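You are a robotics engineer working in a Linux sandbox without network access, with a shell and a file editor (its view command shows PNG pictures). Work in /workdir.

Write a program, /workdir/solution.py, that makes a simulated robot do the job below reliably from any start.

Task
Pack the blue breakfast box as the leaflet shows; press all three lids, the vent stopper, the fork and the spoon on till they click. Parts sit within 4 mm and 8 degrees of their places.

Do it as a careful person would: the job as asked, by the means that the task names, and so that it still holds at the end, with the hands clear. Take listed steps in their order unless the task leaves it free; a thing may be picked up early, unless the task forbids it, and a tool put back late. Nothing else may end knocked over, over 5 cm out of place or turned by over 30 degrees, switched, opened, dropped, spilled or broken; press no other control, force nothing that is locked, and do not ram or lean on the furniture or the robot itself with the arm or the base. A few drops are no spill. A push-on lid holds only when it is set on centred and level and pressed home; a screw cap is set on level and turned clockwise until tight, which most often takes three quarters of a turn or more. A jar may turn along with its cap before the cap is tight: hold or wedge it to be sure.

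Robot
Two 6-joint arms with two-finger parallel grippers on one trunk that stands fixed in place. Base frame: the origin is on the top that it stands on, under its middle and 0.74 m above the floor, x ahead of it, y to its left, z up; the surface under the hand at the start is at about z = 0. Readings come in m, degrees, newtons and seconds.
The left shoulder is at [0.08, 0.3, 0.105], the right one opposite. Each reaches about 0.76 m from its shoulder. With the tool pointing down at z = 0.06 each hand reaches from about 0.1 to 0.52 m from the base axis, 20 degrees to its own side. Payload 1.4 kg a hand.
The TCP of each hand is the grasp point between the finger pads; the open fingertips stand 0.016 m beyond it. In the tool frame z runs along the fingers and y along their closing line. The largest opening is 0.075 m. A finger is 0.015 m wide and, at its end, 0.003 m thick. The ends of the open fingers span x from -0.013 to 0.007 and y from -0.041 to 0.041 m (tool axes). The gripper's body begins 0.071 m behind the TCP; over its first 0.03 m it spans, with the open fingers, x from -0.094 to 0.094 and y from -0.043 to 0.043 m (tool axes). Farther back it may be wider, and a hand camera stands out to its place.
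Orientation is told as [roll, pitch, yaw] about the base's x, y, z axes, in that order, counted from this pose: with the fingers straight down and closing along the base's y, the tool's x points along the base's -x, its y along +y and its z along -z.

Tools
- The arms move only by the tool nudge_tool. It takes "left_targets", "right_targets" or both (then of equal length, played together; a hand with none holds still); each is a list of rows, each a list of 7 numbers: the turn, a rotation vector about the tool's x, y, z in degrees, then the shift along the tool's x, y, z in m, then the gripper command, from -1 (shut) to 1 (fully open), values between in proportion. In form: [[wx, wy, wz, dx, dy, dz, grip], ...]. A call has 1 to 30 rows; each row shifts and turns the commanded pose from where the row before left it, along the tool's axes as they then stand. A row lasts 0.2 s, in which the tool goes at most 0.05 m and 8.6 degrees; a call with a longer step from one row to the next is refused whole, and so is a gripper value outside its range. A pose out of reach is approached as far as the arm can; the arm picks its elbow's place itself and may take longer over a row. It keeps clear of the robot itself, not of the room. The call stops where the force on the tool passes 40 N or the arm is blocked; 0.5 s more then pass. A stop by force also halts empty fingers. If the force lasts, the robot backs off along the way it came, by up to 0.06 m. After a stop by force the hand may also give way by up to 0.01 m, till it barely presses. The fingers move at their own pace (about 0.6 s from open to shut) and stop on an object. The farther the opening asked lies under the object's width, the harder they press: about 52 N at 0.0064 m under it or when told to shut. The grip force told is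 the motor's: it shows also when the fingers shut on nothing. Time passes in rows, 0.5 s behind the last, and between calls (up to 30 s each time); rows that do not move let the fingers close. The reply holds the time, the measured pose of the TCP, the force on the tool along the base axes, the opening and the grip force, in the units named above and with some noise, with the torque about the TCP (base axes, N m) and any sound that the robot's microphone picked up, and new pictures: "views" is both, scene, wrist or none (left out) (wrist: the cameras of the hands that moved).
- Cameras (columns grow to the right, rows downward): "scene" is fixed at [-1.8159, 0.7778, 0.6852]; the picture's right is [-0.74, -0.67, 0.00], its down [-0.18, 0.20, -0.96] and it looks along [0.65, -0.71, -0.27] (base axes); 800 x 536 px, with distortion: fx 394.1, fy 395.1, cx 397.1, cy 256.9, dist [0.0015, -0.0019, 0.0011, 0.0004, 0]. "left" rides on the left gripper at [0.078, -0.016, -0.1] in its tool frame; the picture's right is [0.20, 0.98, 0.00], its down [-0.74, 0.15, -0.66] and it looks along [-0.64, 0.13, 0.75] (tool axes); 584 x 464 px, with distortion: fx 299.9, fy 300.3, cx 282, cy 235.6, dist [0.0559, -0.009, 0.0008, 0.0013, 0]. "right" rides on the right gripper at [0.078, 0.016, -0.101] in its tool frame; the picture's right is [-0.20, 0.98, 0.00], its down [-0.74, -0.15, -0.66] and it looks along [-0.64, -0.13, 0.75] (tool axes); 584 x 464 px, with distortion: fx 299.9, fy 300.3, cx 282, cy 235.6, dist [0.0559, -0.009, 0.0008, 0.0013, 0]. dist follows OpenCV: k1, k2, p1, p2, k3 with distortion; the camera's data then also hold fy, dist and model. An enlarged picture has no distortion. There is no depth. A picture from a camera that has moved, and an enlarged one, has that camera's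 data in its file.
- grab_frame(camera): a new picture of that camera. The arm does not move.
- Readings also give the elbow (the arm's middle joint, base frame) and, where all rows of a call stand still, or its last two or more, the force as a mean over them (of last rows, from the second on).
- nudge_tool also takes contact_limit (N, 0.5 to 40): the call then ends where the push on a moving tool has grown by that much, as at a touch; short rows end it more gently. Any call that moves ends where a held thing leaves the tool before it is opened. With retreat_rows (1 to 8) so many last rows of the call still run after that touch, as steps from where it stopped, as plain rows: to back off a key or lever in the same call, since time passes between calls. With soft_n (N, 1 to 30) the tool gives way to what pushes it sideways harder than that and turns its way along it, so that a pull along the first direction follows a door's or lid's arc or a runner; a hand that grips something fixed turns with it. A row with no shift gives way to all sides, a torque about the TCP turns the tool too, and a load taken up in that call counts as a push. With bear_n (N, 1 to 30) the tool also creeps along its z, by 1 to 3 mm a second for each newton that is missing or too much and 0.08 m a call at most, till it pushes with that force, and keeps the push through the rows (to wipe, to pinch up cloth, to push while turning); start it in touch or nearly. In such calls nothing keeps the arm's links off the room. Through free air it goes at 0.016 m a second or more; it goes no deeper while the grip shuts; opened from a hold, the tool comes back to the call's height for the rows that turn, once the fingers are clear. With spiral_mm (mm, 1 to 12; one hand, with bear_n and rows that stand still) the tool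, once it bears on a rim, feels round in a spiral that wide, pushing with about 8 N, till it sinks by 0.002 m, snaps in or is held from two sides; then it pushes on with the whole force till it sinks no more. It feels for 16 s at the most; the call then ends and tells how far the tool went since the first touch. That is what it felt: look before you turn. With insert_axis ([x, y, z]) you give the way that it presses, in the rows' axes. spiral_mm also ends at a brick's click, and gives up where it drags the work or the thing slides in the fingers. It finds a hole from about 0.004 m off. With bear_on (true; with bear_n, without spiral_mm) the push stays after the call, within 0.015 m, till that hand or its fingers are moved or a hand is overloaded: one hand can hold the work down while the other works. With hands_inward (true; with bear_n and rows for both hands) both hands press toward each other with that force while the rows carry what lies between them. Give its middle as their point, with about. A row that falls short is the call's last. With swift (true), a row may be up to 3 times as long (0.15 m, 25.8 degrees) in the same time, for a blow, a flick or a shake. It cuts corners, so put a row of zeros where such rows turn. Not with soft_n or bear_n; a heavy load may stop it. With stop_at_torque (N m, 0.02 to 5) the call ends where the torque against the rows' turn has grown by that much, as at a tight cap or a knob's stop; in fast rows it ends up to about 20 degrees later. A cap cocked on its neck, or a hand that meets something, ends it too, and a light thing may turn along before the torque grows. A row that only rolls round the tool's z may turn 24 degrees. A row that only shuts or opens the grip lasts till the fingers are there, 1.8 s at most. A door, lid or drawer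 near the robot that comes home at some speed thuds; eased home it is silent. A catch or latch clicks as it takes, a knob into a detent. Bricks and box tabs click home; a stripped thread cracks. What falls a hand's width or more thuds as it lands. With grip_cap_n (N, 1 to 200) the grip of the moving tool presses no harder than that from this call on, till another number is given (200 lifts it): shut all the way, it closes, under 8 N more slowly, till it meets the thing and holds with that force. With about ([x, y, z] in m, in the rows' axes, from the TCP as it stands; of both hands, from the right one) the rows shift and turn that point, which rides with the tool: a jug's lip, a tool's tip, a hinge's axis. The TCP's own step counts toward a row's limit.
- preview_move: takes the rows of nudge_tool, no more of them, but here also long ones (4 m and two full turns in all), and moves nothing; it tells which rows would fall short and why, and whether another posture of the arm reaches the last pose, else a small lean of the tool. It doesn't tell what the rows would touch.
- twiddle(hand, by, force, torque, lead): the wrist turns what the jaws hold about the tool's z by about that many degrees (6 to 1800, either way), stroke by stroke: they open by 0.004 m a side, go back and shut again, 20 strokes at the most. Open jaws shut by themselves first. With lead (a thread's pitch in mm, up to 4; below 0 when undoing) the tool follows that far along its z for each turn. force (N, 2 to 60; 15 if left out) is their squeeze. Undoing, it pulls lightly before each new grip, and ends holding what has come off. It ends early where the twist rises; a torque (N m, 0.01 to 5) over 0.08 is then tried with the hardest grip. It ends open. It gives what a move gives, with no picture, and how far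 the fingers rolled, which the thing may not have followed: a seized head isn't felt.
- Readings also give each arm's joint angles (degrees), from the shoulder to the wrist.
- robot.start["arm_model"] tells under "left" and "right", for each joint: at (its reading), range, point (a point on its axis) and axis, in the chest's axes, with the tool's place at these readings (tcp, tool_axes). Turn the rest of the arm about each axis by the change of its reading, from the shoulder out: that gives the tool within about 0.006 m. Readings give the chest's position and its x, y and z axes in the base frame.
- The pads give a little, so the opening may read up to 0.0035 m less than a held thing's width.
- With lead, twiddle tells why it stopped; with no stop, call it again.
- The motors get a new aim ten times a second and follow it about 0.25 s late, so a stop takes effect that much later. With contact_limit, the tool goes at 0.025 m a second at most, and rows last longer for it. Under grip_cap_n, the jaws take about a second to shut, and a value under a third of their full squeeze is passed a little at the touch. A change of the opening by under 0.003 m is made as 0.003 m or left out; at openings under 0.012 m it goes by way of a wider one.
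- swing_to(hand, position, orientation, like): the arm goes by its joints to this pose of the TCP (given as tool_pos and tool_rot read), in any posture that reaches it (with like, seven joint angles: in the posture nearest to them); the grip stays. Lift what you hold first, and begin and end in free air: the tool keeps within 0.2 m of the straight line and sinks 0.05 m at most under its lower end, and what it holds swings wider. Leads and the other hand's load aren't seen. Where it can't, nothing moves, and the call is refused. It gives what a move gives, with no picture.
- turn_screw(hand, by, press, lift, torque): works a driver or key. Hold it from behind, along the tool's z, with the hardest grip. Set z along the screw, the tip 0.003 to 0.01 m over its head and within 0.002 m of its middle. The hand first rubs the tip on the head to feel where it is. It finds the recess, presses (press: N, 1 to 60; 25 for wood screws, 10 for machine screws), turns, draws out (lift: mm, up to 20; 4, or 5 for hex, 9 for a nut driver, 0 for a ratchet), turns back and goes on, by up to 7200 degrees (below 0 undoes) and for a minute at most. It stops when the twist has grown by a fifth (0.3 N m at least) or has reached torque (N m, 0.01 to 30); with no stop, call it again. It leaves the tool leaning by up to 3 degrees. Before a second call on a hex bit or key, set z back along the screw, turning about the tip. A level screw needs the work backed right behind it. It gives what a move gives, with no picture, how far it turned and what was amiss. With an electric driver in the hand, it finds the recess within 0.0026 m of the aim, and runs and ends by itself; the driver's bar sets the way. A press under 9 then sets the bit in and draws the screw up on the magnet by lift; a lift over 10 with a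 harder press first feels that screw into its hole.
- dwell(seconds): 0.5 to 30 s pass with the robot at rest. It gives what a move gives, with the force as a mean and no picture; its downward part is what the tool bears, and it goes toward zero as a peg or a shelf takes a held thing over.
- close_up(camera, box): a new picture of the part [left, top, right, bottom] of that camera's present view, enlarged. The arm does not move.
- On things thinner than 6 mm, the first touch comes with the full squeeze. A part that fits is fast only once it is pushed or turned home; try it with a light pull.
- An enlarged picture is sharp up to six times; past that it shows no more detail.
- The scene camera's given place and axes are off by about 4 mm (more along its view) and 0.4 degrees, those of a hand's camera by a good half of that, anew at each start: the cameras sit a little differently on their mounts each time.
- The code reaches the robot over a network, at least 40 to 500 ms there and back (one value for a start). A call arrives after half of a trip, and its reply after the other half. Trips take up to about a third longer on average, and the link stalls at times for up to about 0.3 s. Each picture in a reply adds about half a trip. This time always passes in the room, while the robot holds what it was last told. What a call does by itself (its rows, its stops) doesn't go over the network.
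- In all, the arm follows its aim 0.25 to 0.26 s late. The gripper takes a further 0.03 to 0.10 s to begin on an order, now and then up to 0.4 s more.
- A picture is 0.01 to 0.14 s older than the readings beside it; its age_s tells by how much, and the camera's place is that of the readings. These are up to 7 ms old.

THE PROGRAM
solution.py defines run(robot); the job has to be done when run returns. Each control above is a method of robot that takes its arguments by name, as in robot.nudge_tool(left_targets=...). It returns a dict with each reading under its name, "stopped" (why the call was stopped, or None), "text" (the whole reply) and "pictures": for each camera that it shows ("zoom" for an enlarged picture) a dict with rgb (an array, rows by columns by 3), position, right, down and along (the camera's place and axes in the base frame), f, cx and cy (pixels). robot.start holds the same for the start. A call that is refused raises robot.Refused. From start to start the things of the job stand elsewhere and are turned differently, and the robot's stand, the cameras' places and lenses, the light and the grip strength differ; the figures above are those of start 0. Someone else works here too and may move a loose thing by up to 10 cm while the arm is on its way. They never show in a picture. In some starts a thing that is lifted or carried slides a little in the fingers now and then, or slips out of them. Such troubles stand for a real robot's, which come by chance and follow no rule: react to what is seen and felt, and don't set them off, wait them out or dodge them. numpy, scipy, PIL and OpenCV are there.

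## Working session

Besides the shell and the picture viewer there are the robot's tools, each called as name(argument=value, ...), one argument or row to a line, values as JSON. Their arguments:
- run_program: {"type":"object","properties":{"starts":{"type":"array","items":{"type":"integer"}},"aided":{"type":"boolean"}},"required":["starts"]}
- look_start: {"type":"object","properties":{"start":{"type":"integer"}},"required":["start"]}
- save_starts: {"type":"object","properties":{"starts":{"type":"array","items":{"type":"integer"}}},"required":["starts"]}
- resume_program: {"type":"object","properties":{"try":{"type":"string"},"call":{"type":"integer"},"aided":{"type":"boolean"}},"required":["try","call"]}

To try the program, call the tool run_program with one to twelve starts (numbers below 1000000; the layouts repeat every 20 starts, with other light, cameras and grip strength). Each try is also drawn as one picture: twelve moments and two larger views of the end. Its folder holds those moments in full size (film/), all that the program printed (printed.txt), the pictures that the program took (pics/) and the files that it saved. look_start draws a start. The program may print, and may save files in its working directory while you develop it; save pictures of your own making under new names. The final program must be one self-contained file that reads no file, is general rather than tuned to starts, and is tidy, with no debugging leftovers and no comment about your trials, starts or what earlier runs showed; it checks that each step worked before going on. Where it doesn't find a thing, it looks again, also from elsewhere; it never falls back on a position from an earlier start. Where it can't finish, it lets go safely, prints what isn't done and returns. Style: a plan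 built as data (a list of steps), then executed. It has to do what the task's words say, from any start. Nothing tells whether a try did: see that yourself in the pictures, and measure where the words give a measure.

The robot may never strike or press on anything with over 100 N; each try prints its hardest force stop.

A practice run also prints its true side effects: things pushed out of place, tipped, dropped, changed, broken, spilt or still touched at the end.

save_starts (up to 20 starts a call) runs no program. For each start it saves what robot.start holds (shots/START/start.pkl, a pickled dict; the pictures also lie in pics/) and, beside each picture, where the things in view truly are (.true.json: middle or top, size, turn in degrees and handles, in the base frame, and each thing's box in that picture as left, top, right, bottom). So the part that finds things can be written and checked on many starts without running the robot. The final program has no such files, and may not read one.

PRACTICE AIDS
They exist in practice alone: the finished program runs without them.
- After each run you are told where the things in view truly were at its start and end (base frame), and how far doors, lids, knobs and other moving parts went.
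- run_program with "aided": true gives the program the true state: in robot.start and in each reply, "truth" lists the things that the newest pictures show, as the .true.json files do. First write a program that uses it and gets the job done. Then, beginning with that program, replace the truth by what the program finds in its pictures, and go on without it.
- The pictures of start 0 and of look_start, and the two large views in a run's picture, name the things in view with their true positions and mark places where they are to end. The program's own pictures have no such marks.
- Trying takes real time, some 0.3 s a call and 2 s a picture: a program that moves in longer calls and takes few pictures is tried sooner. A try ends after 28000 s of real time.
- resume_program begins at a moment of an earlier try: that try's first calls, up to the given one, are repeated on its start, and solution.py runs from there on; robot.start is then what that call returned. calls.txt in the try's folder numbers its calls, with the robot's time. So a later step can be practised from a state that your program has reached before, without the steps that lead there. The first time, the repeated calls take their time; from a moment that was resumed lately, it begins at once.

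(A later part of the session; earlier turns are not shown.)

```bash
cd /workdir/src; cat a_geom.py b_chain.py c_shape.py d_parts.py d_tint.py
```

```text
"""Pack the breakfast box as its leaflet shows.

Each arm first looks over the table and calibrates itself on the grain of the
wood. Parts are found by colour and measured by fitting their outlines. PLAN,
at the end of the file, lists the steps; each is checked by sight and repeated
if its part is not in place. Lengths are in m and angles in rad, except in the
shape tables, which are in mm.
"""
import re
from copy import copy
from dataclasses import dataclass, field, replace
from functools import cache, cached_property
from itertools import combinations, product

import cv2
import numpy as np
from scipy.ndimage import gaussian_filter1d
from scipy.optimize import least_squares
from scipy.spatial import ConvexHull
from scipy.spatial.distance import cdist
from scipy.spatial.transform import Rotation

MM = 0.001
DEG = np.pi / 180
UP = np.array([0.0, 0.0, 1.0])


class Setback(Exception):
    """An attempt went wrong; the step may be tried again."""


class DeadEnd(Exception):
    """The job cannot be finished."""


# ------------------------------------------------------------------ geometry

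def pose(rotation=None, position=None):
    T = np.eye(4)
    if rotation is not None:
        T[:3, :3] = rotation
    if position is not None:
        T[:3, 3] = position
    return T


def turn(vector):
    """The pose that turns by this rotation vector."""
    return pose(cv2.Rodrigues(np.array(vector, float))[0])


def shift(x=0.0, y=0.0, z=0.0):
    return pose(position=[x, y, z])


def spin(axis, angle):
    """Turns about axis 0, 1 or 2; angle may be an array."""
    angle = np.asarray(angle, float)
    T = np.zeros(angle.shape + (4, 4))
    i, j = (axis + 1) % 3, (axis + 2) % 3
    T[..., axis, axis] = T[..., 3, 3] = 1
    T[..., i, i] = T[..., j, j] = np.cos(angle)
    T[..., j, i] = np.sin(angle)
    T[..., i, j] = -T[..., j, i]
    return T


def inverse(T):
    return np.linalg.inv(T)


def apply(T, points):
    return points @ np.swapaxes(T[..., :3, :3], -1, -2) + T[..., None, :3, 3]


def rotvec(T):
    return Rotation.from_matrix(T[..., :3, :3]).as_rotvec()


def twist(T):
    """A pose as six numbers: rotation vector and shift."""
    return np.r_[rotvec(T), T[:3, 3]]


def untwist(x):
    return shift(*x[3:]) @ turn(x[:3])


def norm(v):
    return np.linalg.norm(v, axis=-1)


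def unit(v):
    return v / np.maximum(norm(v), 1e-12)[..., None]


def yaw_of(T):
    return np.arctan2(T[1, 0], T[0, 0])


def lean_of(T):
    return np.arccos(np.clip(T[2, 2], -1, 1))


def wrap(angle, period=2 * np.pi):
    return (angle + period / 2) % period - period / 2


def ramp(value, low, high):
    """0 at low, 1 at high, in proportion between."""
    return np.clip((value - low) / (high - low), 0, 1)


DOWN = spin(1, np.pi)


# ---------------------------------------------------------------- kinematics

class Chain:
    """An arm's joints: swing, shoulder, elbow, wrist pitch, side tilt and roll."""
    STIFFNESS = np.array([300, 480, 340, 25, 25, 25])

    def __init__(self, start, hand):
        model = start['arm_model'][hand]
        real = [0, 1, 3, 4, 5, 6]
        at = np.radians(model['at'])[real]
        point = np.array(model['point'])[real] + start['chest position']
        axis = unit(np.array(model['axis'])[real])
        tool = pose(np.array(model['tool_axes']).T, np.add(model['tcp'], start['chest position']))
        side = np.sign(axis[0, 2])
        ends = (np.radians(model['range'])[real] - np.array([[0, 0, 0, 0, np.pi / 2, 0]]).T)
        self.limits = np.sort(ends * np.array([[side, 1, 1, 1, side, side]]).T, axis=1)
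        self.base = np.r_[point[0, :2], point[1, 2]]
        self.offset = norm(point[1] - self.base)
        self.upper, self.fore = norm(point[2] - point[1]), norm(point[3] - point[2])
        elbow = np.arctan2(np.cross(point[2] - point[1], point[3] - point[2]) @ axis[2],
                           (point[2] - point[1]) @ (point[3] - point[2]))
        self.crank = at[2] - elbow
        wrist = point[4] + axis[4] * ((point[5] - point[4]) @ axis[4])
        self.neck = norm(wrist - point[3])
        self.hand = shift(*(tool[:3, 3] - wrist) @ tool[:3, :3])

    def frames(self, q):
        """The frames at the shoulder, elbow, forearm's end, wrist and tool."""
        q = np.moveaxis(np.asarray(q, float), -1, 0)
        shoulder = shift(*self.base) @ spin(2, q[0]) @ shift(x=self.offset) @ spin(1, q[1])
        elbow = shoulder @ shift(z=self.upper) @ spin(1, q[2] - self.crank)
        end = elbow @ shift(z=self.fore) @ spin(1, q[3] + self.crank)
        wrist = end @ shift(z=self.neck) @ spin(0, q[4]) @ spin(2, q[5])
        return shoulder, elbow, end, wrist, wrist @ self.hand

    def forward(self, q):
        return self.frames(q)[-1]

    def solve(self, T):
        """The joint angles for tool poses; the elbow's is nan where out of reach."""
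        wrist = T @ inverse(self.hand)
        p = wrist[..., :3, 3] - self.base
        swing = np.arctan2(p[..., 1], p[..., 0])
        local = spin(2, -swing) @ wrist
        tilt = -np.arcsin(np.clip(local[..., 1, 2], -1, 1))
        pitch = np.arctan2(local[..., 0, 2], local[..., 2, 2]) % (2 * np.pi)
        roll = np.arctan2(local[..., 1, 0], local[..., 1, 1])
        out = np.hypot(p[..., 0], p[..., 1]) - self.offset - self.neck * np.sin(pitch)
        high = p[..., 2] - self.neck * np.cos(pitch)
        cos = (out ** 2 + high ** 2 - self.upper ** 2 - self.fore ** 2) / (2 * self.upper * self.fore)
        bend = np.arccos(np.where(np.abs(cos) < 1, cos, np.nan))
        shoulder = np.arctan2(out, high) - np.arctan2(self.fore * np.sin(bend), self.upper + self.fore * cos)
        elbow = bend + self.crank
        return np.stack([swing, shoulder, elbow, pitch - shoulder - elbow, tilt, roll], axis=-1)

    def wind_up(self, q, point):
        """How far beyond q the joints are aimed for each newton with which a point of the tool presses down."""
        heights = apply(self.forward(q + 1e-4 * np.eye(7, 6)), point)[:, 0, 2]
        return (heights[6] - heights[:6]) / 1e-4 / self.STIFFNESS

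    def loads(self, q):
        """Gravity's torque on the shoulder, elbow, wrist pitch and side tilt, in N m."""
        shoulder, elbow, end, wrist, tool = (T[..., :3, :] for T in self.frames(q))
        masses = [(tool @ [-0.01, 0, -0.11, 1], 9), (end[..., 3], 9), (elbow[..., 3], 12)]
        joints = [(shoulder, shoulder[..., 1], 3), (elbow, elbow[..., 1], 2),
                  (end, end[..., 1], 1), (wrist, end[..., 0], 1)]
        return np.stack([sum(weight * np.cross(at - frame[..., 3], axis)[..., 2] for at, weight in masses[:n])
                         for frame, axis, n in joints], axis=-1)


class Model:
    """Where a hand and its camera truly are, given the joint readings.

    The errors are: joint offsets, the arm's foot, the camera's mount, and the
    give and the play of the joints that carry weight.
    """
    USUAL = np.r_[np.zeros(6), 0, -0.9 * DEG, 0, 7 * MM, 0, -5 * MM, np.zeros(6), np.array([4, -4, 20, 40, 21, 7]) * DEG / 100]
    DOUBT = np.r_[np.array([1, 0.6, 0.8, 3, 2.5, 2.5, 0.25, 0.4, 0.01]) * DEG, np.array([5, 4, 3]) * MM,
                  [0.2 * DEG] * 3, np.array([1.8, 1.8, 3.5]) * MM, np.array([2, 5, 20, 20, 7, 5]) * DEG / 100]

    def __init__(self, start, hand):
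        self.chain = Chain(start, hand)
        self.told_mount = inverse(read_pose(start, hand)) @ camera_pose(start['pictures'][hand])
        self.set(self.USUAL)

    def set(self, errors):
        self.errors = errors
        self.foot = shift(*self.chain.base[:2]) @ untwist(errors[6:12]) @ shift(*-self.chain.base[:2])
        self.mount = self.told_mount @ untwist(errors[12:18])

    def slack(self, q):
        loads = self.chain.loads(q)
        slack = np.zeros(np.shape(q)) + self.errors[:6]
        slack[..., 1:5] += loads * self.errors[18:22]
        slack[..., [1, 4]] += np.tanh(10 * loads[..., [0, 3]]) * self.errors[22:]
        return slack

    def tool(self, q):
        return self.foot @ self.chain.forward(q + self.slack(q))

    def joints(self, T):
        """The readings at which the tool truly has the pose T."""
        q = self.chain.solve(inverse(self.foot) @ T)
        return q - self.slack(q - self.errors[:6])


def read_pose(reply, hand):
    angles = Rotation.from_euler('xyz', reply[hand + '_tool_rot'], degrees=True)
    return pose(angles.as_matrix(), reply[hand + '_tool_pos']) @ DOWN


def camera_pose(picture):
    u, _, v = np.linalg.svd(np.c_[picture['right'], picture['down'], picture['along']])
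    return pose(u @ v, picture['position'])


# -------------------------------------------------------------------- shapes

def block(x, y, z):
    """The corners of a cuboid; each argument holds its two bounds."""
    return np.array([(a, b, c) for a in x for b in y for c in z], float)


def ring(length, width, radius, z, x=0.0, y=0.0, steps=4):
    """The outline of a rounded rectangle at height z."""
    angle = (np.arange(4)[:, None] + np.linspace(0, 1, steps + 1)).ravel() * np.pi / 2
    corner = np.repeat([[1, 1], [-1, 1], [-1, -1], [1, -1]], steps + 1, axis=0)
    flat = corner * [length / 2 - radius, width / 2 - radius] + radius * np.c_[np.cos(angle), np.sin(angle)]
    return np.c_[flat + [x, y], np.full(len(flat), z)]


def oval(length, width, z, x=0.0, y=0.0, steps=32):
    angle = np.arange(steps) * 2 * np.pi / steps
    return np.c_[x + length / 2 * np.cos(angle), y + width / 2 * np.sin(angle), np.full(steps, z)]


def lathe(*levels, steps=32):
    """A round solid from its (diameter, height) levels."""
    return np.vstack([oval(d, d, z, steps=steps) for d, z in levels])


def prism(outline, low, high):
    return np.array([(x, y, z) for x, y, *_ in outline for z in (low, high)], float)


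def bar(x, y, z, bevel):
    """A cuboid with bevelled edges."""
    inner = np.array([x, y, z]) + [bevel, -bevel]
    return np.vstack([block(*np.where(np.arange(3)[:, None] == axis, [x, y, z], inner)) for axis in range(3)])


class Shape:
    """A union of convex solids, with sample points along the edges that show.

    The edges are those of the outline solids, if these are given apart, and
    those of the loops, which are drawn on the underside or on faces that look up.
    keep picks among the edges by their ends. A smooth shape shows no creases.
    """

    def __init__(self, solids, outline=None, loops=(), spacing=3.0, keep=None, smooth=False):
        self.solids = [s * MM for s in solids]
        self.planes = [np.unique(ConvexHull(s).equations.round(6), axis=0) for s in self.solids]
        self.corners = np.vstack(self.solids)
        self.low, self.high = self.corners.min(0), self.corners.max(0)
        self.middle, self.radius = (self.low + self.high) / 2, norm(self.high - self.low) / 2
        edges = [(a, b, *[UP if a[2] else -UP] * 2) for loop in loops for a, b in zip(loop, np.roll(loop, 1, axis=0))]
        for solid in solids if outline is None else outline:
            hull = ConvexHull(solid)
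            normal = hull.equations[:, :3]
            edges += [(*solid[np.delete(hull.simplices[i], k)], normal[i], normal[j])
                      for (i, k), j in np.ndenumerate(hull.neighbors) if i < j and normal[i] @ normal[j] < 0.9999]
        a, b, first, second = np.moveaxis(np.array([e for e in edges if not keep or keep(e[0], e[1])]), 1, 0)
        count = np.ceil(norm(b - a) / spacing).astype(int)
        edge = np.repeat(np.arange(len(a)), count)
        share = np.concatenate([(np.arange(n) + 0.5) / n for n in count if n])
        self.points = (a[edge] + share[:, None] * (b - a)[edge]) * MM
        self.tangents = unit(b - a)[edge]
        self.faces = np.stack([first[edge], second[edge]])
        self.lengths = norm(b - a)[edge] / count[edge] * MM
        bend = (first * second).sum(1)[edge]
        self.sharp = (bend < 0.8) & (not smooth) | (bend > 0.9999)
        apart = self.points[self.sharp] - self.points[:, None]
        across = norm(np.cross(apart, self.tangents[:, None]))
        beside = (np.abs(self.tangents @ self.tangents[self.sharp].T) > 0.9) & (across > 0.6 * MM) & (across > 0.45 * norm(apart))
        self.rooms = np.where(beside, across, 1).min(1, initial=1)

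    def skin(self, spacing):
        """Points all over the solids' faces, closer together on small solids."""
        points = [self.corners]
        for solid in self.solids:
            step = max(spacing, norm(np.ptp(solid, axis=0)) / 14)
            for a, b, c in solid[ConvexHull(solid).simplices]:
                count = int(max(norm(b - a), norm(c - a), norm(c - b)) / step) + 1
                shares = np.array([(i, j) for i in range(count + 1) for j in range(count + 1 - i)]) / count
                points.append(a + shares @ [b - a, c - a])
        points = np.vstack(points)
        return points[np.unique(np.round(points / spacing), axis=0, return_index=True)[1]]

    def distance(self, points):
        """How far points lie outside; less than the truth near corners."""
        return np.min([(points @ p[:, :3].T + p[:, 3]).max(-1) for p in self.planes], axis=0)

    def hides(self, eye, points, grow):
        """Whether the shape, grown by a margin, lies between eye and each point."""
        hidden = np.zeros(len(points), bool)
        near = np.flatnonzero(norm(np.cross(unit(points - eye), self.middle - eye)) < self.radius + 2 * abs(grow))
        for p in self.planes if len(near) else ():
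            start = p[:, :3] @ eye + p[:, 3] - grow
            gain = start - (points[near] @ p[:, :3].T + p[:, 3] - grow)
            crossing = start / np.where(gain == 0, 1e-12, gain)
            enter = np.where(gain >= 0, crossing, 0).max(1).clip(0)
            hidden[near] |= enter < np.where(gain < 0, crossing, 1).min(1).clip(None, 1)
        return hidden

    def edges(self, eye, blur=0.0):
        """The samples that show from eye, their outward ways, and which bound the whole shape.

        A crease that lies within the angle blur of another edge is left out.
        """
        facing = (self.faces * (eye - self.points)).sum(-1) > 0
        rim = facing[0] != facing[1]
        shown = np.flatnonzero(rim | (facing[0] & self.sharp & (self.rooms > blur * norm(eye - self.points))))
        shown = shown[~self.hides(eye, self.points[shown], -0.2 * MM)]
        ray = self.points[shown] - eye
        outward = unit(np.cross(ray, self.tangents[shown]))
        outward *= np.where((outward * self.faces[:, shown].sum(0)).sum(1) < 0, -1, 1)[:, None]
        return shown, outward, rim[shown] & ~self.hides(eye, eye + 3 * (ray + 0.8 * MM * outward), 0)


def slab(length, width, radius, low, high, steps=4):
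    return prism(ring(length, width, radius, 0, steps=steps), low, high)


def plate(length):
    """A divider's plate, with its chamfered corners."""
    side = ((length / 2 - 2, 0), (length / 2, 2), (length / 2, 43.6), (length / 2 - 2, 45.6))
    return np.array([(x, sign * y, z) for x in (-1.5, 1.5) for sign in (1, -1) for y, z in side])


@cache
def sandwich(width):
    return Shape([np.vstack([slab(96.8, width, 5, 1.5, 29.5, 2), slab(93.8, width - 3, 4, 0, 31, 2)])], smooth=True)


def mirrored(*solids):
    """The solids and their mirror images in y."""
    return [np.array(solid, float) * [1, side, 1] for solid in solids for side in (1, -1)]


def cuts(*levels):
    """A finger's solids from its (z, back, thickness) levels."""
    faces = [block((back, 7), (0, thickness), [z]) for z, back, thickness in levels]
    return [np.vstack(pair) for pair in zip(faces, faces[1:])]


FINGER = cuts((16, -6, 3), (-15, -33, 8.5), (-38, -54, 20), (-44, -76, 24), (-60, -98, 36), (-85, -98, 45))
FINGERS = [Shape([solid * [1, side, 1] for solid in FINGER]) for side in (1, -1)]
PALM = Shape([block((-92, 10), (-60, 60), (-100, -65))], spacing=8)
BRACKET = Shape([block((-75, 98), (-43, 43), (-125, -85)), block((-80, -5), (-38, 38), (-205, -125))], spacing=10)
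LINK = Shape([lathe((80, 0), (80, 130), steps=8)], spacing=50)
TIP = np.vstack([block((-5.6, 5.55), (37.5, 40.25), [14.75]), block((-27.6, 5.8), (37.6, 44.5), [-10.25])])
FINGERTIPS = Shape(mirrored(TIP), spacing=1.0, keep=lambda a, b: max(a[2], b[2]) > 0)


def hand_shapes(tool, opening):
    return [(FINGERS[0], tool @ shift(y=opening / 2)), (FINGERS[1], tool @ shift(y=-opening / 2)), (PALM, tool)]


BOX = Shape([block((-93, 93), (-59, 59), (0, 4)), block((93.2, 95.6), (-56, 56), (0, 56)),
             block((-95.6, -93.2), (-56, 56), (0, 56)), block((89.5, 94), (-5.5, 5.5), (0, 52)),
             *mirrored(block((-90, 90), (59.2, 61.6), (0, 56)), block((14.5, 25.5), (55.5, 60), (0, 52)),
                       *(prism([(88 * s, 59.2), (90 * s, 61.6), (95.6 * s, 56), (93.2 * s, 54)], 0, 56) for s in (1, -1)))],
            outline=[slab(191.2, 123.2, 8, 14, 56)], loops=[ring(186.4, 118.4, 5.6, 56)], spacing=4,
            keep=lambda a, b: max(a[2], b[2]) > 50)
LONG_DIVIDER = Shape([plate(116), *mirrored(block((0, 5.5), (2, 5), (0, 45)))], outline=[plate(116)])
SHORT_DIVIDER = Shape([plate(70)])
POT = Shape([lathe((38.2, 0), (42.1, 2), (42.3, 35.8))], loops=[oval(38, 38, 35.8)])
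POT_LID = Shape([lathe((48.3, 0), (48.3, 9.5), (47.8, 10.1), (46.8, 10.3))], loops=[oval(43.5, 43.5, 0)])
SANDWICH = sandwich(43.3)
FORK_PRINT = np.array([(-68.5, -3.3), (19, -3.3), (35.2, -12.2), (42, -12.2), (42, 12.2), (35.2, 12.2), (19, 3.3), (-68.5, 3.3)])
LID_PLATE = slab(199.1, 131.3, 8.5, 0, 11.1)
BOX_LID = Shape([LID_PLATE, bar((-30, 30), (-6, 6), (10, 31), 1),
                 *mirrored(*(block((x - 3, x + 3), (33.7, 52.3), (11, 22)) for x in (-57, 12)))], outline=[LID_PLATE],
                loops=[oval(48.8, 29.6, 11.1, 43.9, 43), np.c_[FORK_PRINT - [0, 43], [11.1] * 8], oval(8.8, 8.8, 11.1, 74, steps=12)])
STOPPER = Shape([lathe((18.4, 5), (18.4, 15), (17.2, 16.4), (14.4, 17)), lathe((8, 0), (8, 5), steps=12)], spacing=1.5)
STEM = bar((-68.5, 20), (-6, 6), (0, 9), 0.8)
FORK = Shape([STEM, prism(np.vstack(mirrored([(19, 5, 0), (35.5, 12.2, 0), (68.5, 11, 0)])), 2.5, 6.5)],
             smooth=True, spacing=2.5, keep=lambda a, b: min(a[0], b[0]) < 60)
SPOON = Shape([STEM, np.vstack([oval(48.5, 30, 8.5, 44), oval(48.5, 30, 7, 44), oval(29, 18, 2, 44)])], smooth=True, spacing=2.5)
BOARD = Shape([slab(300, 300, 15, 0, 10)], spacing=8, smooth=True)
LEAFLET = Shape([np.vstack([block((-96.5, 96.5), (-210, 210), [0]), block((44, 50), (-210, 210), [265])])], spacing=10)
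HOLDER = Shape([block((-9, 9), (-5, 5), (0, 16))])
RAIL = Shape([block((-3, 3), (-32, 32), (-8, 0))])
POLE = Shape([lathe((120, 0), (120, 90), steps=12), lathe((90, 0), (90, 600), steps=12)], spacing=20)
FOOT = Shape([block((-45, 45), (-105, 105), (0, 22)), block((-45, 45), (-45, 45), (0, 120))], spacing=10)


UPRIGHT, ON_SIDE, ON_BACK, OVER = (0, 0, 0), (0, 90, 0), (0, -90, 0), (180, 0, 0)


@dataclass(eq=False)
class Kind:
    """What things of one kind have in common; lengths in mm and angles in degrees.

    period: the turn after which it is the same, in rad (0 if round).
    floor, level: the usual height of its underside, and the height over that at which it is looked for.
    grips: for each way that it can lie: where the fingertips go, the turn of their closing line from y, and the width there.
    squeeze: the grip's most force in N.
    shut: for a soft thing, the opening that the fingers are shut to.
    lean: how far it may lean.
    reach: how far from a first guess its edges are looked for.
    marks: pairs of points that differ in lightness unless it is half a turn off.
    stands: the fixtures that it rests in at first.
    rolls: how far the closing line may slope.
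    sure: the match below which it is looked at more closely.
    sway: how far it may swing in the fingers when it slides.
    """
    shape: Shape
    period: float
    floor: float
    level: float
    grips: dict = field(default_factory=lambda: {UPRIGHT: []})
    squeeze: float = 200
    shut: float = 0
    lean: float = 0.3
    reach: float = 12
    marks: tuple = ()
    stands: tuple = ()
    rolls: tuple = (0,)
    sure: float = 0.5
    sway: float = 10

    @cached_property
    def rests(self):
        """Its poses on a floor, upright first."""
        rests = [turn(np.radians(side)) @ shift(z=-self.shape.middle[2]) for side in self.grips]
        return [shift(z=-apply(T, self.shape.corners)[:, 2].min()) @ T for T in rests]

    @property
    def stable(self):
        """Whether it stands on its own."""
        return np.ptp(self.shape.corners, axis=0)[:2].min() > 10 * MM

    def period_at(self, rest):
        return self.period if abs(rest[2, 2]) > 0.5 else WHOLE

    def tilts(self, T):
        """How far a pose is tilted from each of the rests."""
        ups = np.array([rest[2, :3] for rest in self.rests])
        return np.arccos((ups @ T[2, :3]).clip(-1, 1)) if self.period else np.abs(np.arccos(ups[:, 2]) - lean_of(T))

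    def rest_of(self, T):
        """The number of the rest that is nearest to a pose."""
        return int(self.tilts(T).argmin())


def round_grips(width, upright, lying, over, along=0):
    """Grips across a round thing, from the height of the fingertips for each way that it lies."""
    return {UPRIGHT: [((0, 0, upright), 0, width)], ON_SIDE: [((along, 0, lying), 0, width)], OVER: [((0, 0, over), 0, width)]}


def streak(start, end, aside):
    """Points along a line, each paired with one beside it."""
    line = np.linspace(start, end, 8)
    return np.stack([line, line + aside], axis=1) * MM


HALF, WHOLE = np.pi, 2 * np.pi
SLOTS = [streak((91, 0, 25), (91, 0, 50), (0, aside, 0)) for aside in (14, -14)] + [
    streak((20, y, 25), (20, y, 50), (aside, 0, 0)) for y in (-57, 57) for aside in (14, -14)]
RIBS = [streak((3.5, y, 45), (5, y, 45), (0, 4 * y, 0)) for y in (-3.5, 3.5)] + [
    streak((5.7, y, 10), (5.7, y, 40), (0, 3, 0)) for y in range(-9, 9, 3)]
PRINTS = [streak((30, 43, 11), (58, 43, 11), (0, -21, 0)), streak((72, 0, 11), (76, 0, 11), (0, 12, 0))]
CUTLERY_GRIPS = {UPRIGHT: [((-20, 0, z), 0, 12) for z in (0, 3)]}
RAILS = [(RAIL, shift(x * MM)) for x in (-55, 15)]
KINDS = {
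    'leaflet': Kind(LEAFLET, HALF, 0, 0, reach=25),
    'board': Kind(BOARD, HALF / 2, 0, 10),
    'box': Kind(BOX, WHOLE, 0, 40, marks=SLOTS),
    'long divider': Kind(LONG_DIVIDER, WHOLE, 10, 45, {UPRIGHT: [((0, y, 31), 90, 3) for y in (-22, 22)]}, reach=3, marks=RIBS,
                         stands=[(HOLDER, shift(y=y * MM)) for y in (-35, 35)], sure=1),
    'short divider': Kind(SHORT_DIVIDER, HALF, 10, 45, {UPRIGHT: [((0, y, 31), 90, 3) for y in (0, -10, 10)]}, reach=3,
                          stands=[(HOLDER, shift(y=y * MM)) for y in (-21, 21)], sure=1),
    'pot': Kind(POT, 0, 5, 20, round_grips(41, 23, 16, 20), 10, lean=8, sure=0.85),
    'pot lid': Kind(POT_LID, 0, 5, 7, round_grips(48, 3.5, 19, 3.5), lean=8, sure=0.8),
    'sandwich': Kind(SANDWICH, HALF, 5, 25, {UPRIGHT: [((x, 0, 21), 0, 43) for x in (0, -10, 10)]}, 2, 38, lean=8,
                     rolls=(0, -8, 8, -16, 16)),
    'box lid': Kind(BOX_LID, WHOLE, 8, 10, {UPRIGHT: [((0, 0, 15), 0, 12)]}, lean=4, marks=PRINTS),
    'stopper': Kind(STOPPER, 0, 2, 12, round_grips(18, 8, 4.5, 4, 2.5), lean=8, reach=8, sure=1, sway=1),
    'fork': Kind(FORK, WHOLE, 18, 5, CUTLERY_GRIPS, lean=1, stands=RAILS),
    'spoon': Kind(SPOON, WHOLE, 18, 5, CUTLERY_GRIPS, lean=1, stands=RAILS),
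}


# ------------------------------------------------------------------- colours

GREYS = ('dark', 'grey', 'pale', 'white')


def is_wood(rgb):
    red, green, blue = np.moveaxis(rgb.astype(np.float32) + 1, -1, 0)
    return (red > 1.2 * blue) & (red < 2.6 * blue) & (green > 0.55 * red) & (green < 0.92 * red) & (red > 50)


def likeness(rgb, wood, colour):
    """How much each pixel looks like the colour, judged against the wood in the same camera."""
    r, g, b = np.moveaxis(np.log((cv2.GaussianBlur(rgb, (0, 0), 0.7) + np.float32(4)) / np.float32(wood + 4)), -1, 0)
    red, yellow, light = r - g, g - b, g
    warm, hue = red + yellow, yellow - red
    grey = ramp(warm, -0.12, -0.25) * ramp(warm, -1.05, -0.9)
    orange = ramp(red - 0.35 * yellow, 0.08, 0.15) * ramp(red, 0.08, 0.18)
    return {
        'wood': lambda: is_wood(rgb),
        'dark': lambda: ramp(light, -0.2, -0.8),
        'grey': lambda: grey * ramp(hue, 0.45, 0.3),
        'pale': lambda: grey * ramp(light - np.minimum(warm + 0.5, 0) * 2, -0.55, -0.2),
        'white': lambda: grey * ramp(light, -0.1, 0.2),
        'ridge': lambda: grey * ramp(light - cv2.morphologyEx(light, cv2.MORPH_OPEN, np.ones((11, 11))), 0.05, 0.3),
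        'warm': lambda: ramp(warm, -0.3, -0.1) * ramp(light, -1.6, -1.2),
        'blue': lambda: ramp(warm, -0.55, -0.8),
        'green': lambda: ramp(hue, 0.3, 0.55) * ramp(red, -0.08, -0.18),
        'red': lambda: ramp(hue, -0.3, -0.55),
        'orange': lambda: orange * ramp(hue, -0.38, -0.22),
        'toast': lambda: ramp(hue, 0.04, 0.09) * ramp(yellow, -0.06, 0) * ramp(red, -0.28, -0.18) * (1 - orange),
    }[colour]()
```

```bash
cd /workdir/src; cat e_view.py f_calib.py
```

```text
# ------------------------------------------------------------------ pictures

class View:
    """An undistorted picture from a hand camera."""

    def __init__(self, model, q, opening, picture):
        self.model, self.q, self.opening = model, q, opening
        self.rgb = cv2.GaussianBlur(picture['rgb'], (0, 0), 0.6)
        self.f, self.centre = picture['f'], np.array([picture['cx'], picture['cy']])
        self.size = np.array(self.rgb.shape[1::-1])
        self.masks, self.load, self.calibrated = {}, [], False
        self.place(model.tool(self.q) @ model.mount)

    def place(self, camera):
        self.camera, self.eye = camera, camera[:3, 3]
        self.tool = camera @ inverse(self.model.mount)

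    def pixels(self, points):
        local = (points - self.eye) @ self.camera[:3, :3]
        return local[..., :2] / np.maximum(local[..., 2:], 1e-3) * self.f + self.centre

    def rays(self, pixels):
        """The ways to these pixels, in the camera's axes."""
        return np.c_[(pixels - self.centre) / self.f, np.ones(len(pixels))]

    def sample(self, image, points):
        """An image's values at a table of points."""
        return cv2.remap(image, self.pixels(points).astype(np.float32), None, cv2.INTER_LINEAR,
                         borderMode=cv2.BORDER_REPLICATE)

    def shows(self, points, screens, margin=1.5 * MM):
        """Which points are in the picture and clear of the screens, given as (shape, pose)."""
        pixels = self.pixels(points)
        shown = ((pixels > 4) & (pixels < self.size - 5)).all(1)
        for shape, T in screens:
            local = inverse(T)
            shown[shown] = ~shape.hides(apply(local, self.eye)[0], apply(local, points[shown]), margin)
        return shown

    def hand(self):
        return hand_shapes(self.tool, self.opening) + self.load

    def mask(self, colour):
        """How much each pixel looks like the colour, from 0 to 1."""
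        if colour not in self.masks:
            self.masks[colour] = (255 * likeness(self.rgb, self.model.wood, colour)).astype(np.uint8)
        return self.masks[colour].astype(np.float32) / 255


@dataclass
class Guess:
    """A shape's pose, with its doubt about and along the axes of a frame."""
    shape: Shape
    colour: str
    pose: np.ndarray
    doubt: np.ndarray
    frame: np.ndarray = None
    seen: float = 0.0
    match: float = 0.0
    covariance: np.ndarray = None

    @property
    def middle(self):
        return apply(self.pose, self.shape.middle)[0]

    def covers(self, point):
        return self.shape.distance(apply(inverse(self.pose), point))[0] < 10 * MM


def doubt(lean, yaw, side, height):
    """A doubt from its values in degrees and mm."""
    return np.array([lean * DEG, lean * DEG, yaw * DEG, side * MM, side * MM, height * MM])


def trace(view, guess, screens, reach):
    """Looks for the guess's edges within reach.

    Gives the edge points on the shape, the planes through the eye on which they
    were found, the weight and precision of each, and whether its colour is right.
    """
    shape, T = guess.shape, guess.pose
    index, outward, outer = shape.edges(apply(inverse(T), view.eye)[0], 5 / view.f)
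    coarse = reach > 3 * MM
    keep = view.shows(apply(T, shape.points[index]), screens) & (outer | (not coarse))
    if keep.sum() < 3:
        return None
    index, outward, outer = index[keep], outward[keep] @ T[:3, :3].T, outer[keep]
    points, along = apply(T, shape.points[index]), shape.tangents[index] @ T[:3, :3].T
    ray = points - view.eye
    pixel = norm(ray) / view.f
    span = np.maximum(reach, 4.5 * pixel)
    steps = np.linspace(-1, 1, 29)
    lines = points[:, None] + (span[:, None] * steps)[..., None] * outward[:, None]
    colours = sum(view.sample(view.rgb, lines + side * along[:, None]).astype(np.float32)
                  for side in (-0.7 * MM, 0, 0.7 * MM)) / 3
    like = view.sample(view.mask(guess.colour), lines)
    change = gaussian_filter1d(colours, 1.4, axis=1, order=1) / (colours.mean((1, 2), keepdims=True) + 30)
    if guess.colour not in GREYS:
        change[outer] -= 0.8 * change[outer].mean(2, keepdims=True)
    edge = norm(change)
    drop = np.maximum(-gaussian_filter1d(like, 2.0, axis=1, order=1) * 5, 0)
    signal = drop if coarse else edge
    score = signal if coarse else signal * np.where(outer[:, None], 20 + 40 * drop, 20 - 15 * drop)
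    peak = (signal >= np.roll(signal, 1, 1)) & (signal > np.roll(signal, -1, 1)) & (np.abs(steps) < 0.9)
    best = (peak * score * np.exp(-1.5 * steps ** 2)).argmax(1).clip(1, len(steps) - 2)
    before, top, after = (signal[np.arange(len(best)), best + i] for i in (-1, 0, 1))
    offset = steps[best] + (after - before) / np.maximum(2 * top - before - after, 1e-6) / 28
    planes = unit(outward - (offset.clip(-1, 1) * span / (ray * ray).sum(1))[:, None] * ray)
    lengths = shape.lengths[index] * norm(np.cross(along, unit(ray)))
    found = ramp(score[np.arange(len(best)), best], 0.1, 0.5) * peak.any(1)
    precision = np.hypot(0.3 * reach, 0.6 * pixel)
    right = np.where(outer, like[:, 6:12].max(1), np.nan)
    return shape.points[index], planes @ view.camera[:3, :3], lengths, found, precision, right


def fit(views, guesses, screens=(), reach=10 * MM, loose=(), hand=True):
    """Moves the guesses, and the loose views, until the edges lie on those seen.

    Each has seven unknowns: its turn, its shift and how much larger its outline looks than it is.
    """
    frames = [shift(*g.middle) if g.frame is None else g.frame for g in guesses]
    frames += [frames[0]] * len(loose)
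    doubts = np.c_[[g.doubt for g in guesses] + [doubt(0.6, 0.6, 6, 4)] * len(loose), [0.25 * MM] * len(frames)].ravel()
    homes = [g.pose for g in guesses] + [v.camera for v in loose]
    errors = np.zeros((len(frames), 7))
    reaches = [r for r in reach * 0.6 ** np.arange(9) if r > 1.2 * MM] + [1.2 * MM, 1 * MM]
    for reach in reaches:
        traces = []
        for view, (i, guess) in product(views, enumerate(guesses)):
            others = [(g.shape, g.pose) for g in guesses if g is not guess] + (view.hand() if hand else [])
            traces.append((view, i, trace(view, guess, others + list(screens), reach)))
        for _ in range(3):
            normal, pull = np.diag(doubts ** -2), -errors.ravel() / doubts ** 2
            tally = np.zeros((len(guesses), 4))
            for view, i, (local, planes, lengths, found, precision, right) in (t for t in traces if t[2]):
                points, planes, outer = apply(guesses[i].pose, local), planes @ view.camera[:3, :3].T, np.isfinite(right)
                miss = (planes * (points - view.eye)).sum(1) + outer * errors[i, 6]
                slope = np.zeros((len(points), len(frames), 7))
                slope[:, i, 6] = outer
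                for k, sign in [(i, 1)] + [(len(guesses) + n, -1) for n, v in enumerate(loose) if v is view]:
                    axes, origin = frames[k][:3, :3], frames[k][:3, 3] + frames[k][:3, :3] @ errors[k, 3:6]
                    slope[:, k, :6] = sign * np.c_[np.cross(points - origin, planes) @ axes, planes @ axes]
                slope = slope.reshape(len(points), -1)
                weight = found * lengths / (8 * MM) / (precision ** 2 + miss ** 2)
                normal += slope.T @ (weight[:, None] * slope)
                pull -= slope.T @ (weight * miss)
                tally[i] += [lengths.sum(), lengths @ (found * (np.abs(miss) < 2 * precision)), lengths @ outer, np.nansum(lengths * right)]
            for k, step in enumerate(np.linalg.solve(normal, pull).reshape(-1, 7)):
                errors[k] = np.r_[rotvec(turn(step[:3]) @ turn(errors[k, :3])), errors[k, 3:] + step[3:]]
                moved = frames[k] @ untwist(errors[k, :6]) @ inverse(frames[k]) @ homes[k]
                if k < len(guesses):
                    guesses[k].pose = moved
                else:
                    loose[k - len(guesses)].place(moved)
    for i, (guess, (seen, found, outer, right)) in enumerate(zip(guesses, tally)):
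        guess.seen, guess.match = seen, found / (seen + 1e-9) * (right + 1e-9) / (outer + 1e-9)
        guess.covariance = np.linalg.inv(normal)[7 * i:7 * i + 6, 7 * i:7 * i + 6]


# --------------------------------------------------------------- calibration

def grain(view):
    """Features of the wood: their places on the table, their rays and their descriptors."""
    size, step = 720, 1 * MM
    corner = view.eye[:2] + 0.12 * view.camera[:2, 2] - size * step / 2
    to_rays = inverse(view.camera)[:3] @ [[step, 0, corner[0]], [0, step, corner[1]], [0, 0, 0], [0, 0, 1]]
    to_pixels = np.array([[view.f, 0, view.centre[0]], [0, view.f, view.centre[1]], [0, 0, 1]]) @ to_rays
    wood = cv2.erode(is_wood(cv2.GaussianBlur(view.rgb, (0, 0), 2)).astype(np.float32), np.ones((5, 5)))
    grey, wood = (cv2.warpPerspective(image, to_pixels, (size, size), flags=cv2.INTER_CUBIC | cv2.WARP_INVERSE_MAP)
                  for image in (np.log(view.rgb.sum(2, dtype=np.float32) + 10), wood))
    rows, columns = np.ogrid[:size, :size]
    wood = ((wood > 0.9) & (to_rays[2, 0] * columns + to_rays[2, 1] * rows + to_rays[2, 2] > 0.05)).astype(np.float32)
    grey -= cv2.GaussianBlur(grey * wood, (0, 0), 8) / (cv2.GaussianBlur(wood, (0, 0), 8) + 1e-4)
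    keys, descriptors = cv2.SIFT_create(1200, contrastThreshold=0.01, edgeThreshold=14).detectAndCompute(
        np.clip(128 + 700 * grey * wood, 0, 255).astype(np.uint8), cv2.erode(wood, np.ones((7, 7))).astype(np.uint8))
    spots = np.array([k.pt for k in keys]).reshape(-1, 2)
    rays = np.c_[spots, np.ones(len(spots))] @ to_rays.T
    return spots * step + corner, rays / rays[:, 2:], descriptors


def common_grain(views):
    """Spots of the table seen twice: the numbers of the two views and the two rays."""
    features, matcher, pairs = [grain(view) for view in views], cv2.BFMatcher(), []
    for (i, first), (j, second) in combinations(enumerate(features), 2):
        near = cdist(first[0], second[0]) < 0.08
        if near.sum() < 100:
            continue
        best = matcher.knnMatch(first[2], second[2], k=2, mask=near.astype(np.uint8))
        both = np.array([(m[0].queryIdx, m[0].trainIdx) for m in best
                         if len(m) == 2 and m[0].distance < 0.8 * m[1].distance])
        if len(both) >= 16:
            agree = cv2.findHomography(first[0][both[:, 0]], second[0][both[:, 1]], cv2.RANSAC, 1.2 * MM)[1]
            both = both[agree.ravel() > 0]
        if len(both) >= 16:
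            pairs += [(i, j, first[1][a], second[1][b]) for a, b in both[::1 + len(both) // 40]]
    return [np.array(column) for column in zip(*pairs)]


def mount_by_fingers(views):
    """The mount's error as the open fingertips show it, and the root of its weight."""
    view = copy(views[0])
    view.rgb, view.masks = np.mean([v.rgb for v in views], axis=0).astype(np.uint8), {}
    tips = Guess(FINGERTIPS, 'dark', view.tool, Model.DOUBT[12:18], view.camera)
    fit([view], [tips], reach=7 * MM, hand=False)
    mount = inverse(tips.pose) @ view.camera
    weight = np.linalg.inv(tips.covariance) - np.diag(tips.doubt ** -2 * 0.999)
    return twist(inverse(view.model.told_mount) @ mount), np.linalg.cholesky(weight).T * (tips.match > 0.3)


def calibrate(sets):
    """Fits each arm's model to its set of views, so that all agree on the table's grain."""
    views, models = sum(sets, []), [own[0].model for own in sets]
    for model, own in zip(models, sets):
        colours = np.vstack([v.rgb[::4, ::4].reshape(-1, 3) for v in own])
        model.wood = np.median(colours[is_wood(colours)], axis=0)
    fingers = [mount_by_fingers(own) for own in sets]
    first, second, first_rays, second_rays = common_grain(views) or [np.zeros(0, int)] * 2 + [np.zeros((0, 3))] * 2
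    count = len(models) * len(Model.USUAL)

    def cameras(x):
        for model, errors in zip(models, x[:count].reshape(len(models), -1)):
            model.set(Model.USUAL + Model.DOUBT * errors)
        T = np.concatenate([m.tool(np.array([v.q for v in own])) @ m.mount for m, own in zip(models, sets)])
        own = x[count:].reshape(-1, 6) * doubt(0.08, 0.1, 0.4, 0.4)
        T[:, :3, :3] = Rotation.from_rotvec(own[:, :3]).as_matrix() @ T[:, :3, :3]
        T[:, :3, 3] += own[:, 3:]
        return T

    def misses(x):
        T = cameras(x)
        ways = np.einsum('nij,nj->ni', T[first, :3, :3], first_rays)
        spots = T[first, :3, 3] - ways * T[first, 2, 3:] / ways[:, 2:]
        seen = np.einsum('nji,nj->ni', T[second, :3, :3], spots - T[second, :3, 3])
        miss = (seen / seen[:, 2:] - second_rays)[:, :2].ravel() / 0.0015
        mounts = [root @ (m.errors[12:18] - mount) for m, (mount, root) in zip(models, fingers)]
        return np.concatenate([miss / (1 + miss ** 2 / 4) ** 0.33, x, *mounts])

    x = least_squares(misses, np.zeros(count + 6 * len(views)), max_nfev=30, ftol=1e-4).x
    for view, camera in zip(views, cameras(x)):
        view.place(camera)
        view.calibrated = True
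```

```bash
cd /workdir/src; cat g_world.py
```

```text
# ------------------------------------------------------------- finding things

CELL = 3 * MM
CORNER, CELLS = np.array([-0.09, -0.75]), (270, 500)
FLOORS = np.array([0, 10]) * MM
CLUTTER = 50 * MM


@dataclass(eq=False)
class Thing:
    name: str
    kind: Kind
    colour: str
    pose: np.ndarray = None
    parent: 'Thing' = None
    seat: np.ndarray = None
    lost: bool = False
    doubtful: bool = True
    taken: bool = False

    @property
    def root(self):
        return self.parent.root if self.parent else self

    @property
    def base(self):
        """The large thing that this is, or that it sits in."""
        return self if self.kind.shape.radius > 0.1 else self.parent.base

    @property
    def middle(self):
        return apply(self.pose, self.kind.shape.middle)[0]

    @property
    def stands(self):
        """The fixtures that it rests in, until it is first taken."""
        return [(shape, self.pose @ T) for shape, T in self.kind.stands if not self.taken]

    def join(self, parent, seat):
        """Makes it a part of the parent; its seat is kept in the frame of the large thing that this sits in."""
        self.parent, self.seat = parent, seat if parent is parent.base else parent.seat @ seat


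def plan_map(views, colour, z, screens=()):
    """How well the views agree that the colour is at height z, for each cell of the table."""
    total, weights = np.zeros((2, *CELLS[::-1]), np.float32)
    rows, columns = np.ogrid[:CELLS[1], :CELLS[0]]
    for view in views:
        to_rays = inverse(view.camera)[:3] @ [[CELL, 0, CORNER[0]], [0, CELL, CORNER[1]], [0, 0, z], [0, 0, 1]]
        to_pixels = np.array([[view.f, 0, view.centre[0]], [0, view.f, view.centre[1]], [0, 0, 1]]) @ to_rays
        free = np.ones(view.size[::-1], np.float32)
        for shape, T in view.hand() + list(screens):
            for solid in shape.solids:
                cv2.fillConvexPoly(free, cv2.convexHull(view.pixels(apply(T, solid)).astype(np.int32)), 0)
        like, free = (cv2.warpPerspective(image, to_pixels, CELLS, flags=cv2.INTER_LINEAR | cv2.WARP_INVERSE_MAP)
                      for image in (cv2.blur(view.mask(colour), (3, 3)), cv2.erode(free, np.ones((7, 7)))))
        depth = to_rays[2, 0] * columns + to_rays[2, 1] * rows + to_rays[2, 2]
        away = np.hypot(columns * CELL + CORNER[0] - view.eye[0], rows * CELL + CORNER[1] - view.eye[1])
        weight = free * (depth > 0.02) / (1 + (away / 0.3) ** 4)
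        total += like * weight
        weights += weight
    return total / (weights + 0.05)


def footprint(shape, T, corner=CORNER, size=CELLS):
    """The cells that a shape covers."""
    image = np.zeros(size[::-1], np.float32)
    for solid in [shape.corners] if shape is BOX else shape.solids:
        outline = np.round((apply(T, solid)[:, :2] - corner) / CELL * 16).astype(np.int32)
        cv2.fillConvexPoly(image, cv2.convexHull(outline), 1, shift=4)
    return image


def cells(points):
    """The rows and columns of the cells under the points."""
    index = ((points[..., :2] - CORNER) / CELL).astype(int).clip(0, np.array(CELLS) - 1)
    return index[..., 1], index[..., 0]


def headroom(relief, points):
    """For each set of points, its least height over the relief."""
    return (points[..., 2] - relief[cells(points)]).min(-1)


def seeds(votes, shape, rest, period, count):
    """The poses at which the shape's footprint fits the votes best."""
    size = int(shape.radius / CELL) + 7
    yaws = np.linspace(-period / 2, period / 2, int(period * shape.radius / (8 * MM)) + 1, endpoint=False)
    best, best_yaw = np.zeros((2, *votes.shape), np.float32)
    for yaw in yaws:
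        inside = footprint(shape, spin(2, yaw) @ rest, -size * CELL, (2 * size + 1,) * 2)
        around = cv2.dilate(inside, np.ones((9, 9))) - cv2.dilate(inside, np.ones((3, 3)))
        score = cv2.filter2D(votes, -1, inside / inside.sum() - 0.7 * around / around.sum(), borderType=cv2.BORDER_CONSTANT)
        best_yaw[score > best] = yaw
        best = np.maximum(best, score)
    found, top = [], best.max()
    while len(found) < count and best.max() > max(0.12, top / 3):
        row, column = np.unravel_index(best.argmax(), best.shape)
        found.append(shift(*CORNER + CELL * np.array([column, row])) @ spin(2, best_yaw[row, column]) @ rest)
        cv2.circle(best, (int(column), int(row)), max(size // 2, 8), 0, -1)
    return found


def nearest(views, point, count=5):
    """The views that show the point from closest by."""
    shown = [v for v in views if v.shows(point[None], [(PALM, v.tool)])[0] and norm(v.eye - point) < 0.55]
    return sorted(shown, key=lambda v: norm(v.eye - point) / v.f)[:count]


def contrast(views, kind, T):
    """How much the pairs of marks differ in lightness; on a thin plate they show from one side only."""
    total, screens = 0, [] if kind.stable else [(kind.shape, T)]
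    for view, pairs in product(views, kind.marks):
        points = apply(T, pairs)
        shown = view.shows(points.reshape(-1, 3), view.hand() + screens, -0.5 * MM).reshape(-1, 2).all(1)
        light = np.log(view.sample(view.rgb, points).sum(2, dtype=float) + 30)
        total += abs(shown @ (light[:, 0] - light[:, 1])) * view.f / norm(view.eye - points[0, 0])
    return total


def merit(guess, demand=0.7):
    """A match counts for less where little of the shape was seen."""
    return guess.match * guess.seen / (guess.seen + demand * guess.shape.radius)


class World:
    """The things on the table and where they are thought to be."""

    def __init__(self, things):
        self.things = {name: Thing(name, KINDS[kind], colour) for name, kind, colour in things}
        self.fixtures = []
        self.table, self.bare, self.clutter = np.zeros((3, *CELLS[::-1]), np.float32)

    def __getitem__(self, name):
        return self.things[name]

    def shapes(self, *without):
        placed = [t for t in self.things.values() if t.pose is not None]
        return sum((t.stands for t in placed), self.fixtures) + [(t.kind.shape, t.pose) for t in placed if t not in without]

    def take(self, thing):
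        """Parts a thing from what it rests in."""
        self.fixtures += thing.stands
        thing.taken, thing.parent = True, None

    def family(self, thing):
        """The thing and all that is packed together with it."""
        return [other for other in self.things.values() if other.root is thing.root]

    def move(self, thing, T):
        """Gives a thing a new pose and carries its family along."""
        for other in self.family(thing):
            if other is not thing:
                other.pose = T @ inverse(thing.pose) @ other.pose
        thing.pose = T

    def over_box(self, point, margin=15 * MM):
        box = self['box'].pose
        return box is not None and (np.abs(apply(inverse(box), point)[0]) < BOX.high + [margin, margin, 0.1]).all()

    def tint(self, thing, T):
        """The colour to look for at the pose T; the box's light takes the yellow out of toast."""
        return 'warm' if thing.colour == 'toast' and self.over_box(T[:3, 3]) else thing.colour

    def screens(self, *without):
        return [(shape, T) for shape, T in self.shapes(*without) if shape not in (BOARD, FOOT, HOLDER, RAIL)]

    def boards(self):
        return sum((footprint(*item) for item in self.shapes() if item[0] is BOARD), np.zeros_like(self.table)) > 0

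    def survey(self, views):
        """Maps the table and looks for all things that have not been found."""
        self.bare = cv2.morphologyEx((plan_map(views, 'wood', 0) > 0.7).astype(np.uint8), cv2.MORPH_OPEN, np.ones((9, 9)))
        self.table = cv2.fillConvexPoly(np.zeros_like(self.table), cv2.convexHull(cv2.findNonZero(self.bare)), 1)
        self.table = cv2.erode(self.table, np.ones((11, 11)))
        for large, small in ((1, 0.25), (0.25, 0.1), (0.1, 0.04), (0.04, 0)):
            self.search([t for t in self.things.values() if t.pose is None and large > t.kind.shape.radius > small], views)
        for thing in self.things.values():
            thing.lost = thing.pose is None and thing.kind.shape not in (BOARD, LEAFLET)
        unknown = self.table * (1 - self.bare) * (sum(footprint(*item) for item in self.shapes()) == 0)
        self.clutter = cv2.dilate(cv2.morphologyEx(unknown, cv2.MORPH_OPEN, np.ones((15, 15))), np.ones((9, 9)))

    def search(self, things, views, refuted=()):
        """Looks all over the views, except at the refuted points, for the things; gives those that were found."""
        lost = [other for thing in things for other in self.family(thing)]
        tried = {key: [g for g in self.candidates(thing, views, lost)
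                       if merit(g, 4) > 0.2 and all(norm(g.middle - point) > 15 * MM for point in refuted)]
                 for key, thing in {(t.kind, t.colour): t for t in things}.items()}
        found = []
        for colour in sorted({t.colour for t in things}):
            rivals = [t for t in things if t.colour == colour]
            choices = [{t: g for t, g in zip(rivals, guesses) if g} for guesses in product(*(tried[t.kind, colour] + [None] for t in rivals))]
            choices = [c for c in choices if not any(a.covers(b.middle) or b.covers(a.middle) for a, b in combinations(c.values(), 2))]
            for thing, guess in max(choices, key=lambda c: sum(merit(g, 4) ** 2 for g in c.values())).items():
                self.move(thing, self.way_round(thing, guess.pose, views))
                found.append(thing)
        for thing in found:
            guess = self.measure(thing, views, thing.pose, 3 * MM, self.family(thing))
            guess = guess if thing.parent else self.settle(thing, views, guess)
            self.move(thing, guess.pose)
            thing.doubtful = bool(thing.kind.grips[UPRIGHT]) and (guess.match < thing.kind.sure or lean_of(thing.pose) > 30 * DEG)
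            note('search', thing.name, thing.pose[:3, 3] * 1000, lean_of(thing.pose) / DEG, guess)
        return found

    def way_round(self, thing, T, views):
        """T or T half a turn round, whichever the thing's marks speak for."""
        ways = [T, T @ spin(2, HALF)] if thing.kind.marks else [T]
        if len(self.family(thing)) > 1:
            return max(ways, key=lambda T: T[:3, 0] @ thing.pose[:3, 0])
        near = nearest(views, apply(T, thing.kind.shape.middle)[0], 8)
        return max(ways, key=lambda T: contrast(near, thing.kind, T))

    def candidates(self, thing, views, lost):
        kind = thing.kind
        floor = thing.pose[2, 3] if thing.parent else kind.floor * MM
        prints = [(shape, T) for shape, T in self.shapes(*lost) if shape is LEAFLET]
        votes = plan_map(views, 'ridge' if kind.reach < 5 else thing.colour, floor + kind.level * MM, prints) * self.table
        if kind.stands and not thing.lost:
            votes *= self.boards()
        for other in self.things.values():
            if other not in lost and other.pose is not None and other.kind.shape is not BOARD:
                if other.colour == thing.colour or other.kind.shape is LEAFLET:
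                    votes *= 1 - cv2.dilate(footprint(other.kind.shape, other.pose), np.ones((5, 5)))
        return [self.measure(thing, views, shift(z=floor) @ T, kind.reach * MM, lost)
                for T in seeds(votes, kind.shape, np.eye(4), HALF if kind.marks else kind.period, 6 if kind.stable else 10)]

    def measure(self, thing, views, T, reach, without):
        """Fits a thing to the views, beginning at the pose T."""
        kind = thing.kind
        guess = Guess(kind.shape, self.tint(thing, T), T, doubt(kind.lean, 10, 20, 1 + min(kind.lean * 2, 5)))
        return self.fitted(guess, views, reach, without)

    def fitted(self, guess, views, reach, without):
        """Fits a guess to the nearest views, of which those that were not calibrated may give a little."""
        near = [copy(view) for view in (views if guess.shape.radius > 0.2 else nearest(views, guess.middle))]
        fit(near, [guess], self.screens(*without), reach, [view for view in near if not view.calibrated])
        return guess

    def orient(self, thing, views):
        """Fits a thing to close views in each way that it may lie; gives the best fit."""
        kind = thing.kind
        starts, unsure = [thing.pose], [t for t in self.things.values() if t is thing or t.doubtful and t.kind.grips[UPRIGHT]]
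        if not kind.stable:
            starts += [thing.pose @ shift(y=y * MM) for y in range(-180, 181, 8)]
        elif not kind.period:
            starts += [shift(*thing.middle) @ spin(2, yaw) @ pose(rest[:3, :3]) @ shift(*-kind.shape.middle)
                       for rest in kind.rests for yaw in np.arange(0, kind.period_at(rest) or 0.1, 45 * DEG)]
        guesses = [self.measure(thing, views, T, kind.reach * MM, unsure) for T in starts]
        guesses = [max(same, key=merit) for rest in range(len(kind.rests))
                   if (same := [g for g in guesses if kind.rest_of(g.pose) == rest])]
        guesses = [self.settle(thing, views, self.measure(thing, views, g.pose, 3 * MM, unsure)) for g in guesses]
        note('orient', thing.name, *[w for g in guesses for w in (lean_of(g.pose) / DEG, g)])
        return max(guesses, key=lambda g: g.seen * (g.match - 0.4) * (1.1 if kind.rest_of(g.pose) == 0 else 1))

    def settle(self, thing, views, guess):
        """The guess laid flat on the nearest floor, if that fits the views about as well."""
        kind, shape = thing.kind, thing.kind.shape
        rest = kind.rests[kind.rest_of(guess.pose)]
        axis = 0 if abs(rest[2, 2]) > 0.5 else 2
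        T = spin(2, yaw_of(guess.pose[:, axis:]) - yaw_of(rest[:, axis:])) @ rest
        offset = guess.middle - apply(T, shape.middle)[0]
        boxed = shape.radius < 0.1 and self.over_box(guess.middle, 0)
        floors = self['box'].pose[2:3, 3] + 4 * MM if boxed else np.r_[FLOORS, [kind.floor * MM] * bool(kind.stands)]
        likely = FLOORS[int(self.boards()[cells(guess.middle)])]
        offset[2] = floors[np.argmin(np.abs(floors - offset[2]) - 5 * MM * (floors == likely))]
        flat = self.fitted(Guess(shape, guess.colour, shift(*offset) @ T, doubt(0.05, 5, 5, 0.3)), views, 5 * MM, [thing])
        return flat if flat.match > guess.match - 0.04 and shape.radius < 0.2 else guess

    def relief(self, thing):
        """The height of what stands on each cell of the table, but for the thing."""
        known = [footprint(shape, T) * apply(T, shape.corners)[:, 2].max() for shape, T in self.shapes(thing)]
        return np.max(known + [self.clutter * CLUTTER], axis=0)

    def spots(self, thing, rest):
        """Poses in which a thing could be laid on a free, flat piece of the table or a board."""
        shape, size = thing.kind.shape, int(thing.kind.shape.radius / CELL) + 8
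        boards = self.boards()
        free = sum(footprint(*item) for item in self.shapes(thing) if item[0] is not BOARD) == 0
        found = []
        for T in spin(2, np.arange(0, thing.kind.period_at(rest) or 0.1, 30 * DEG)) @ rest:
            room = cv2.dilate(footprint(shape, T, -size * CELL, (2 * size + 1,) * 2), np.ones((9, 9))).astype(np.uint8)
            for floor, flat in zip(FLOORS, (~boards & (self.bare > 0), boards)):
                fits = cv2.erode((flat & free).astype(np.uint8), room)[::8, ::8]
                found += [shift(*CORNER + 8 * CELL * cell, floor) @ T for cell in np.argwhere(fits.T)]
        return np.array(found).reshape(-1, 4, 4)
```

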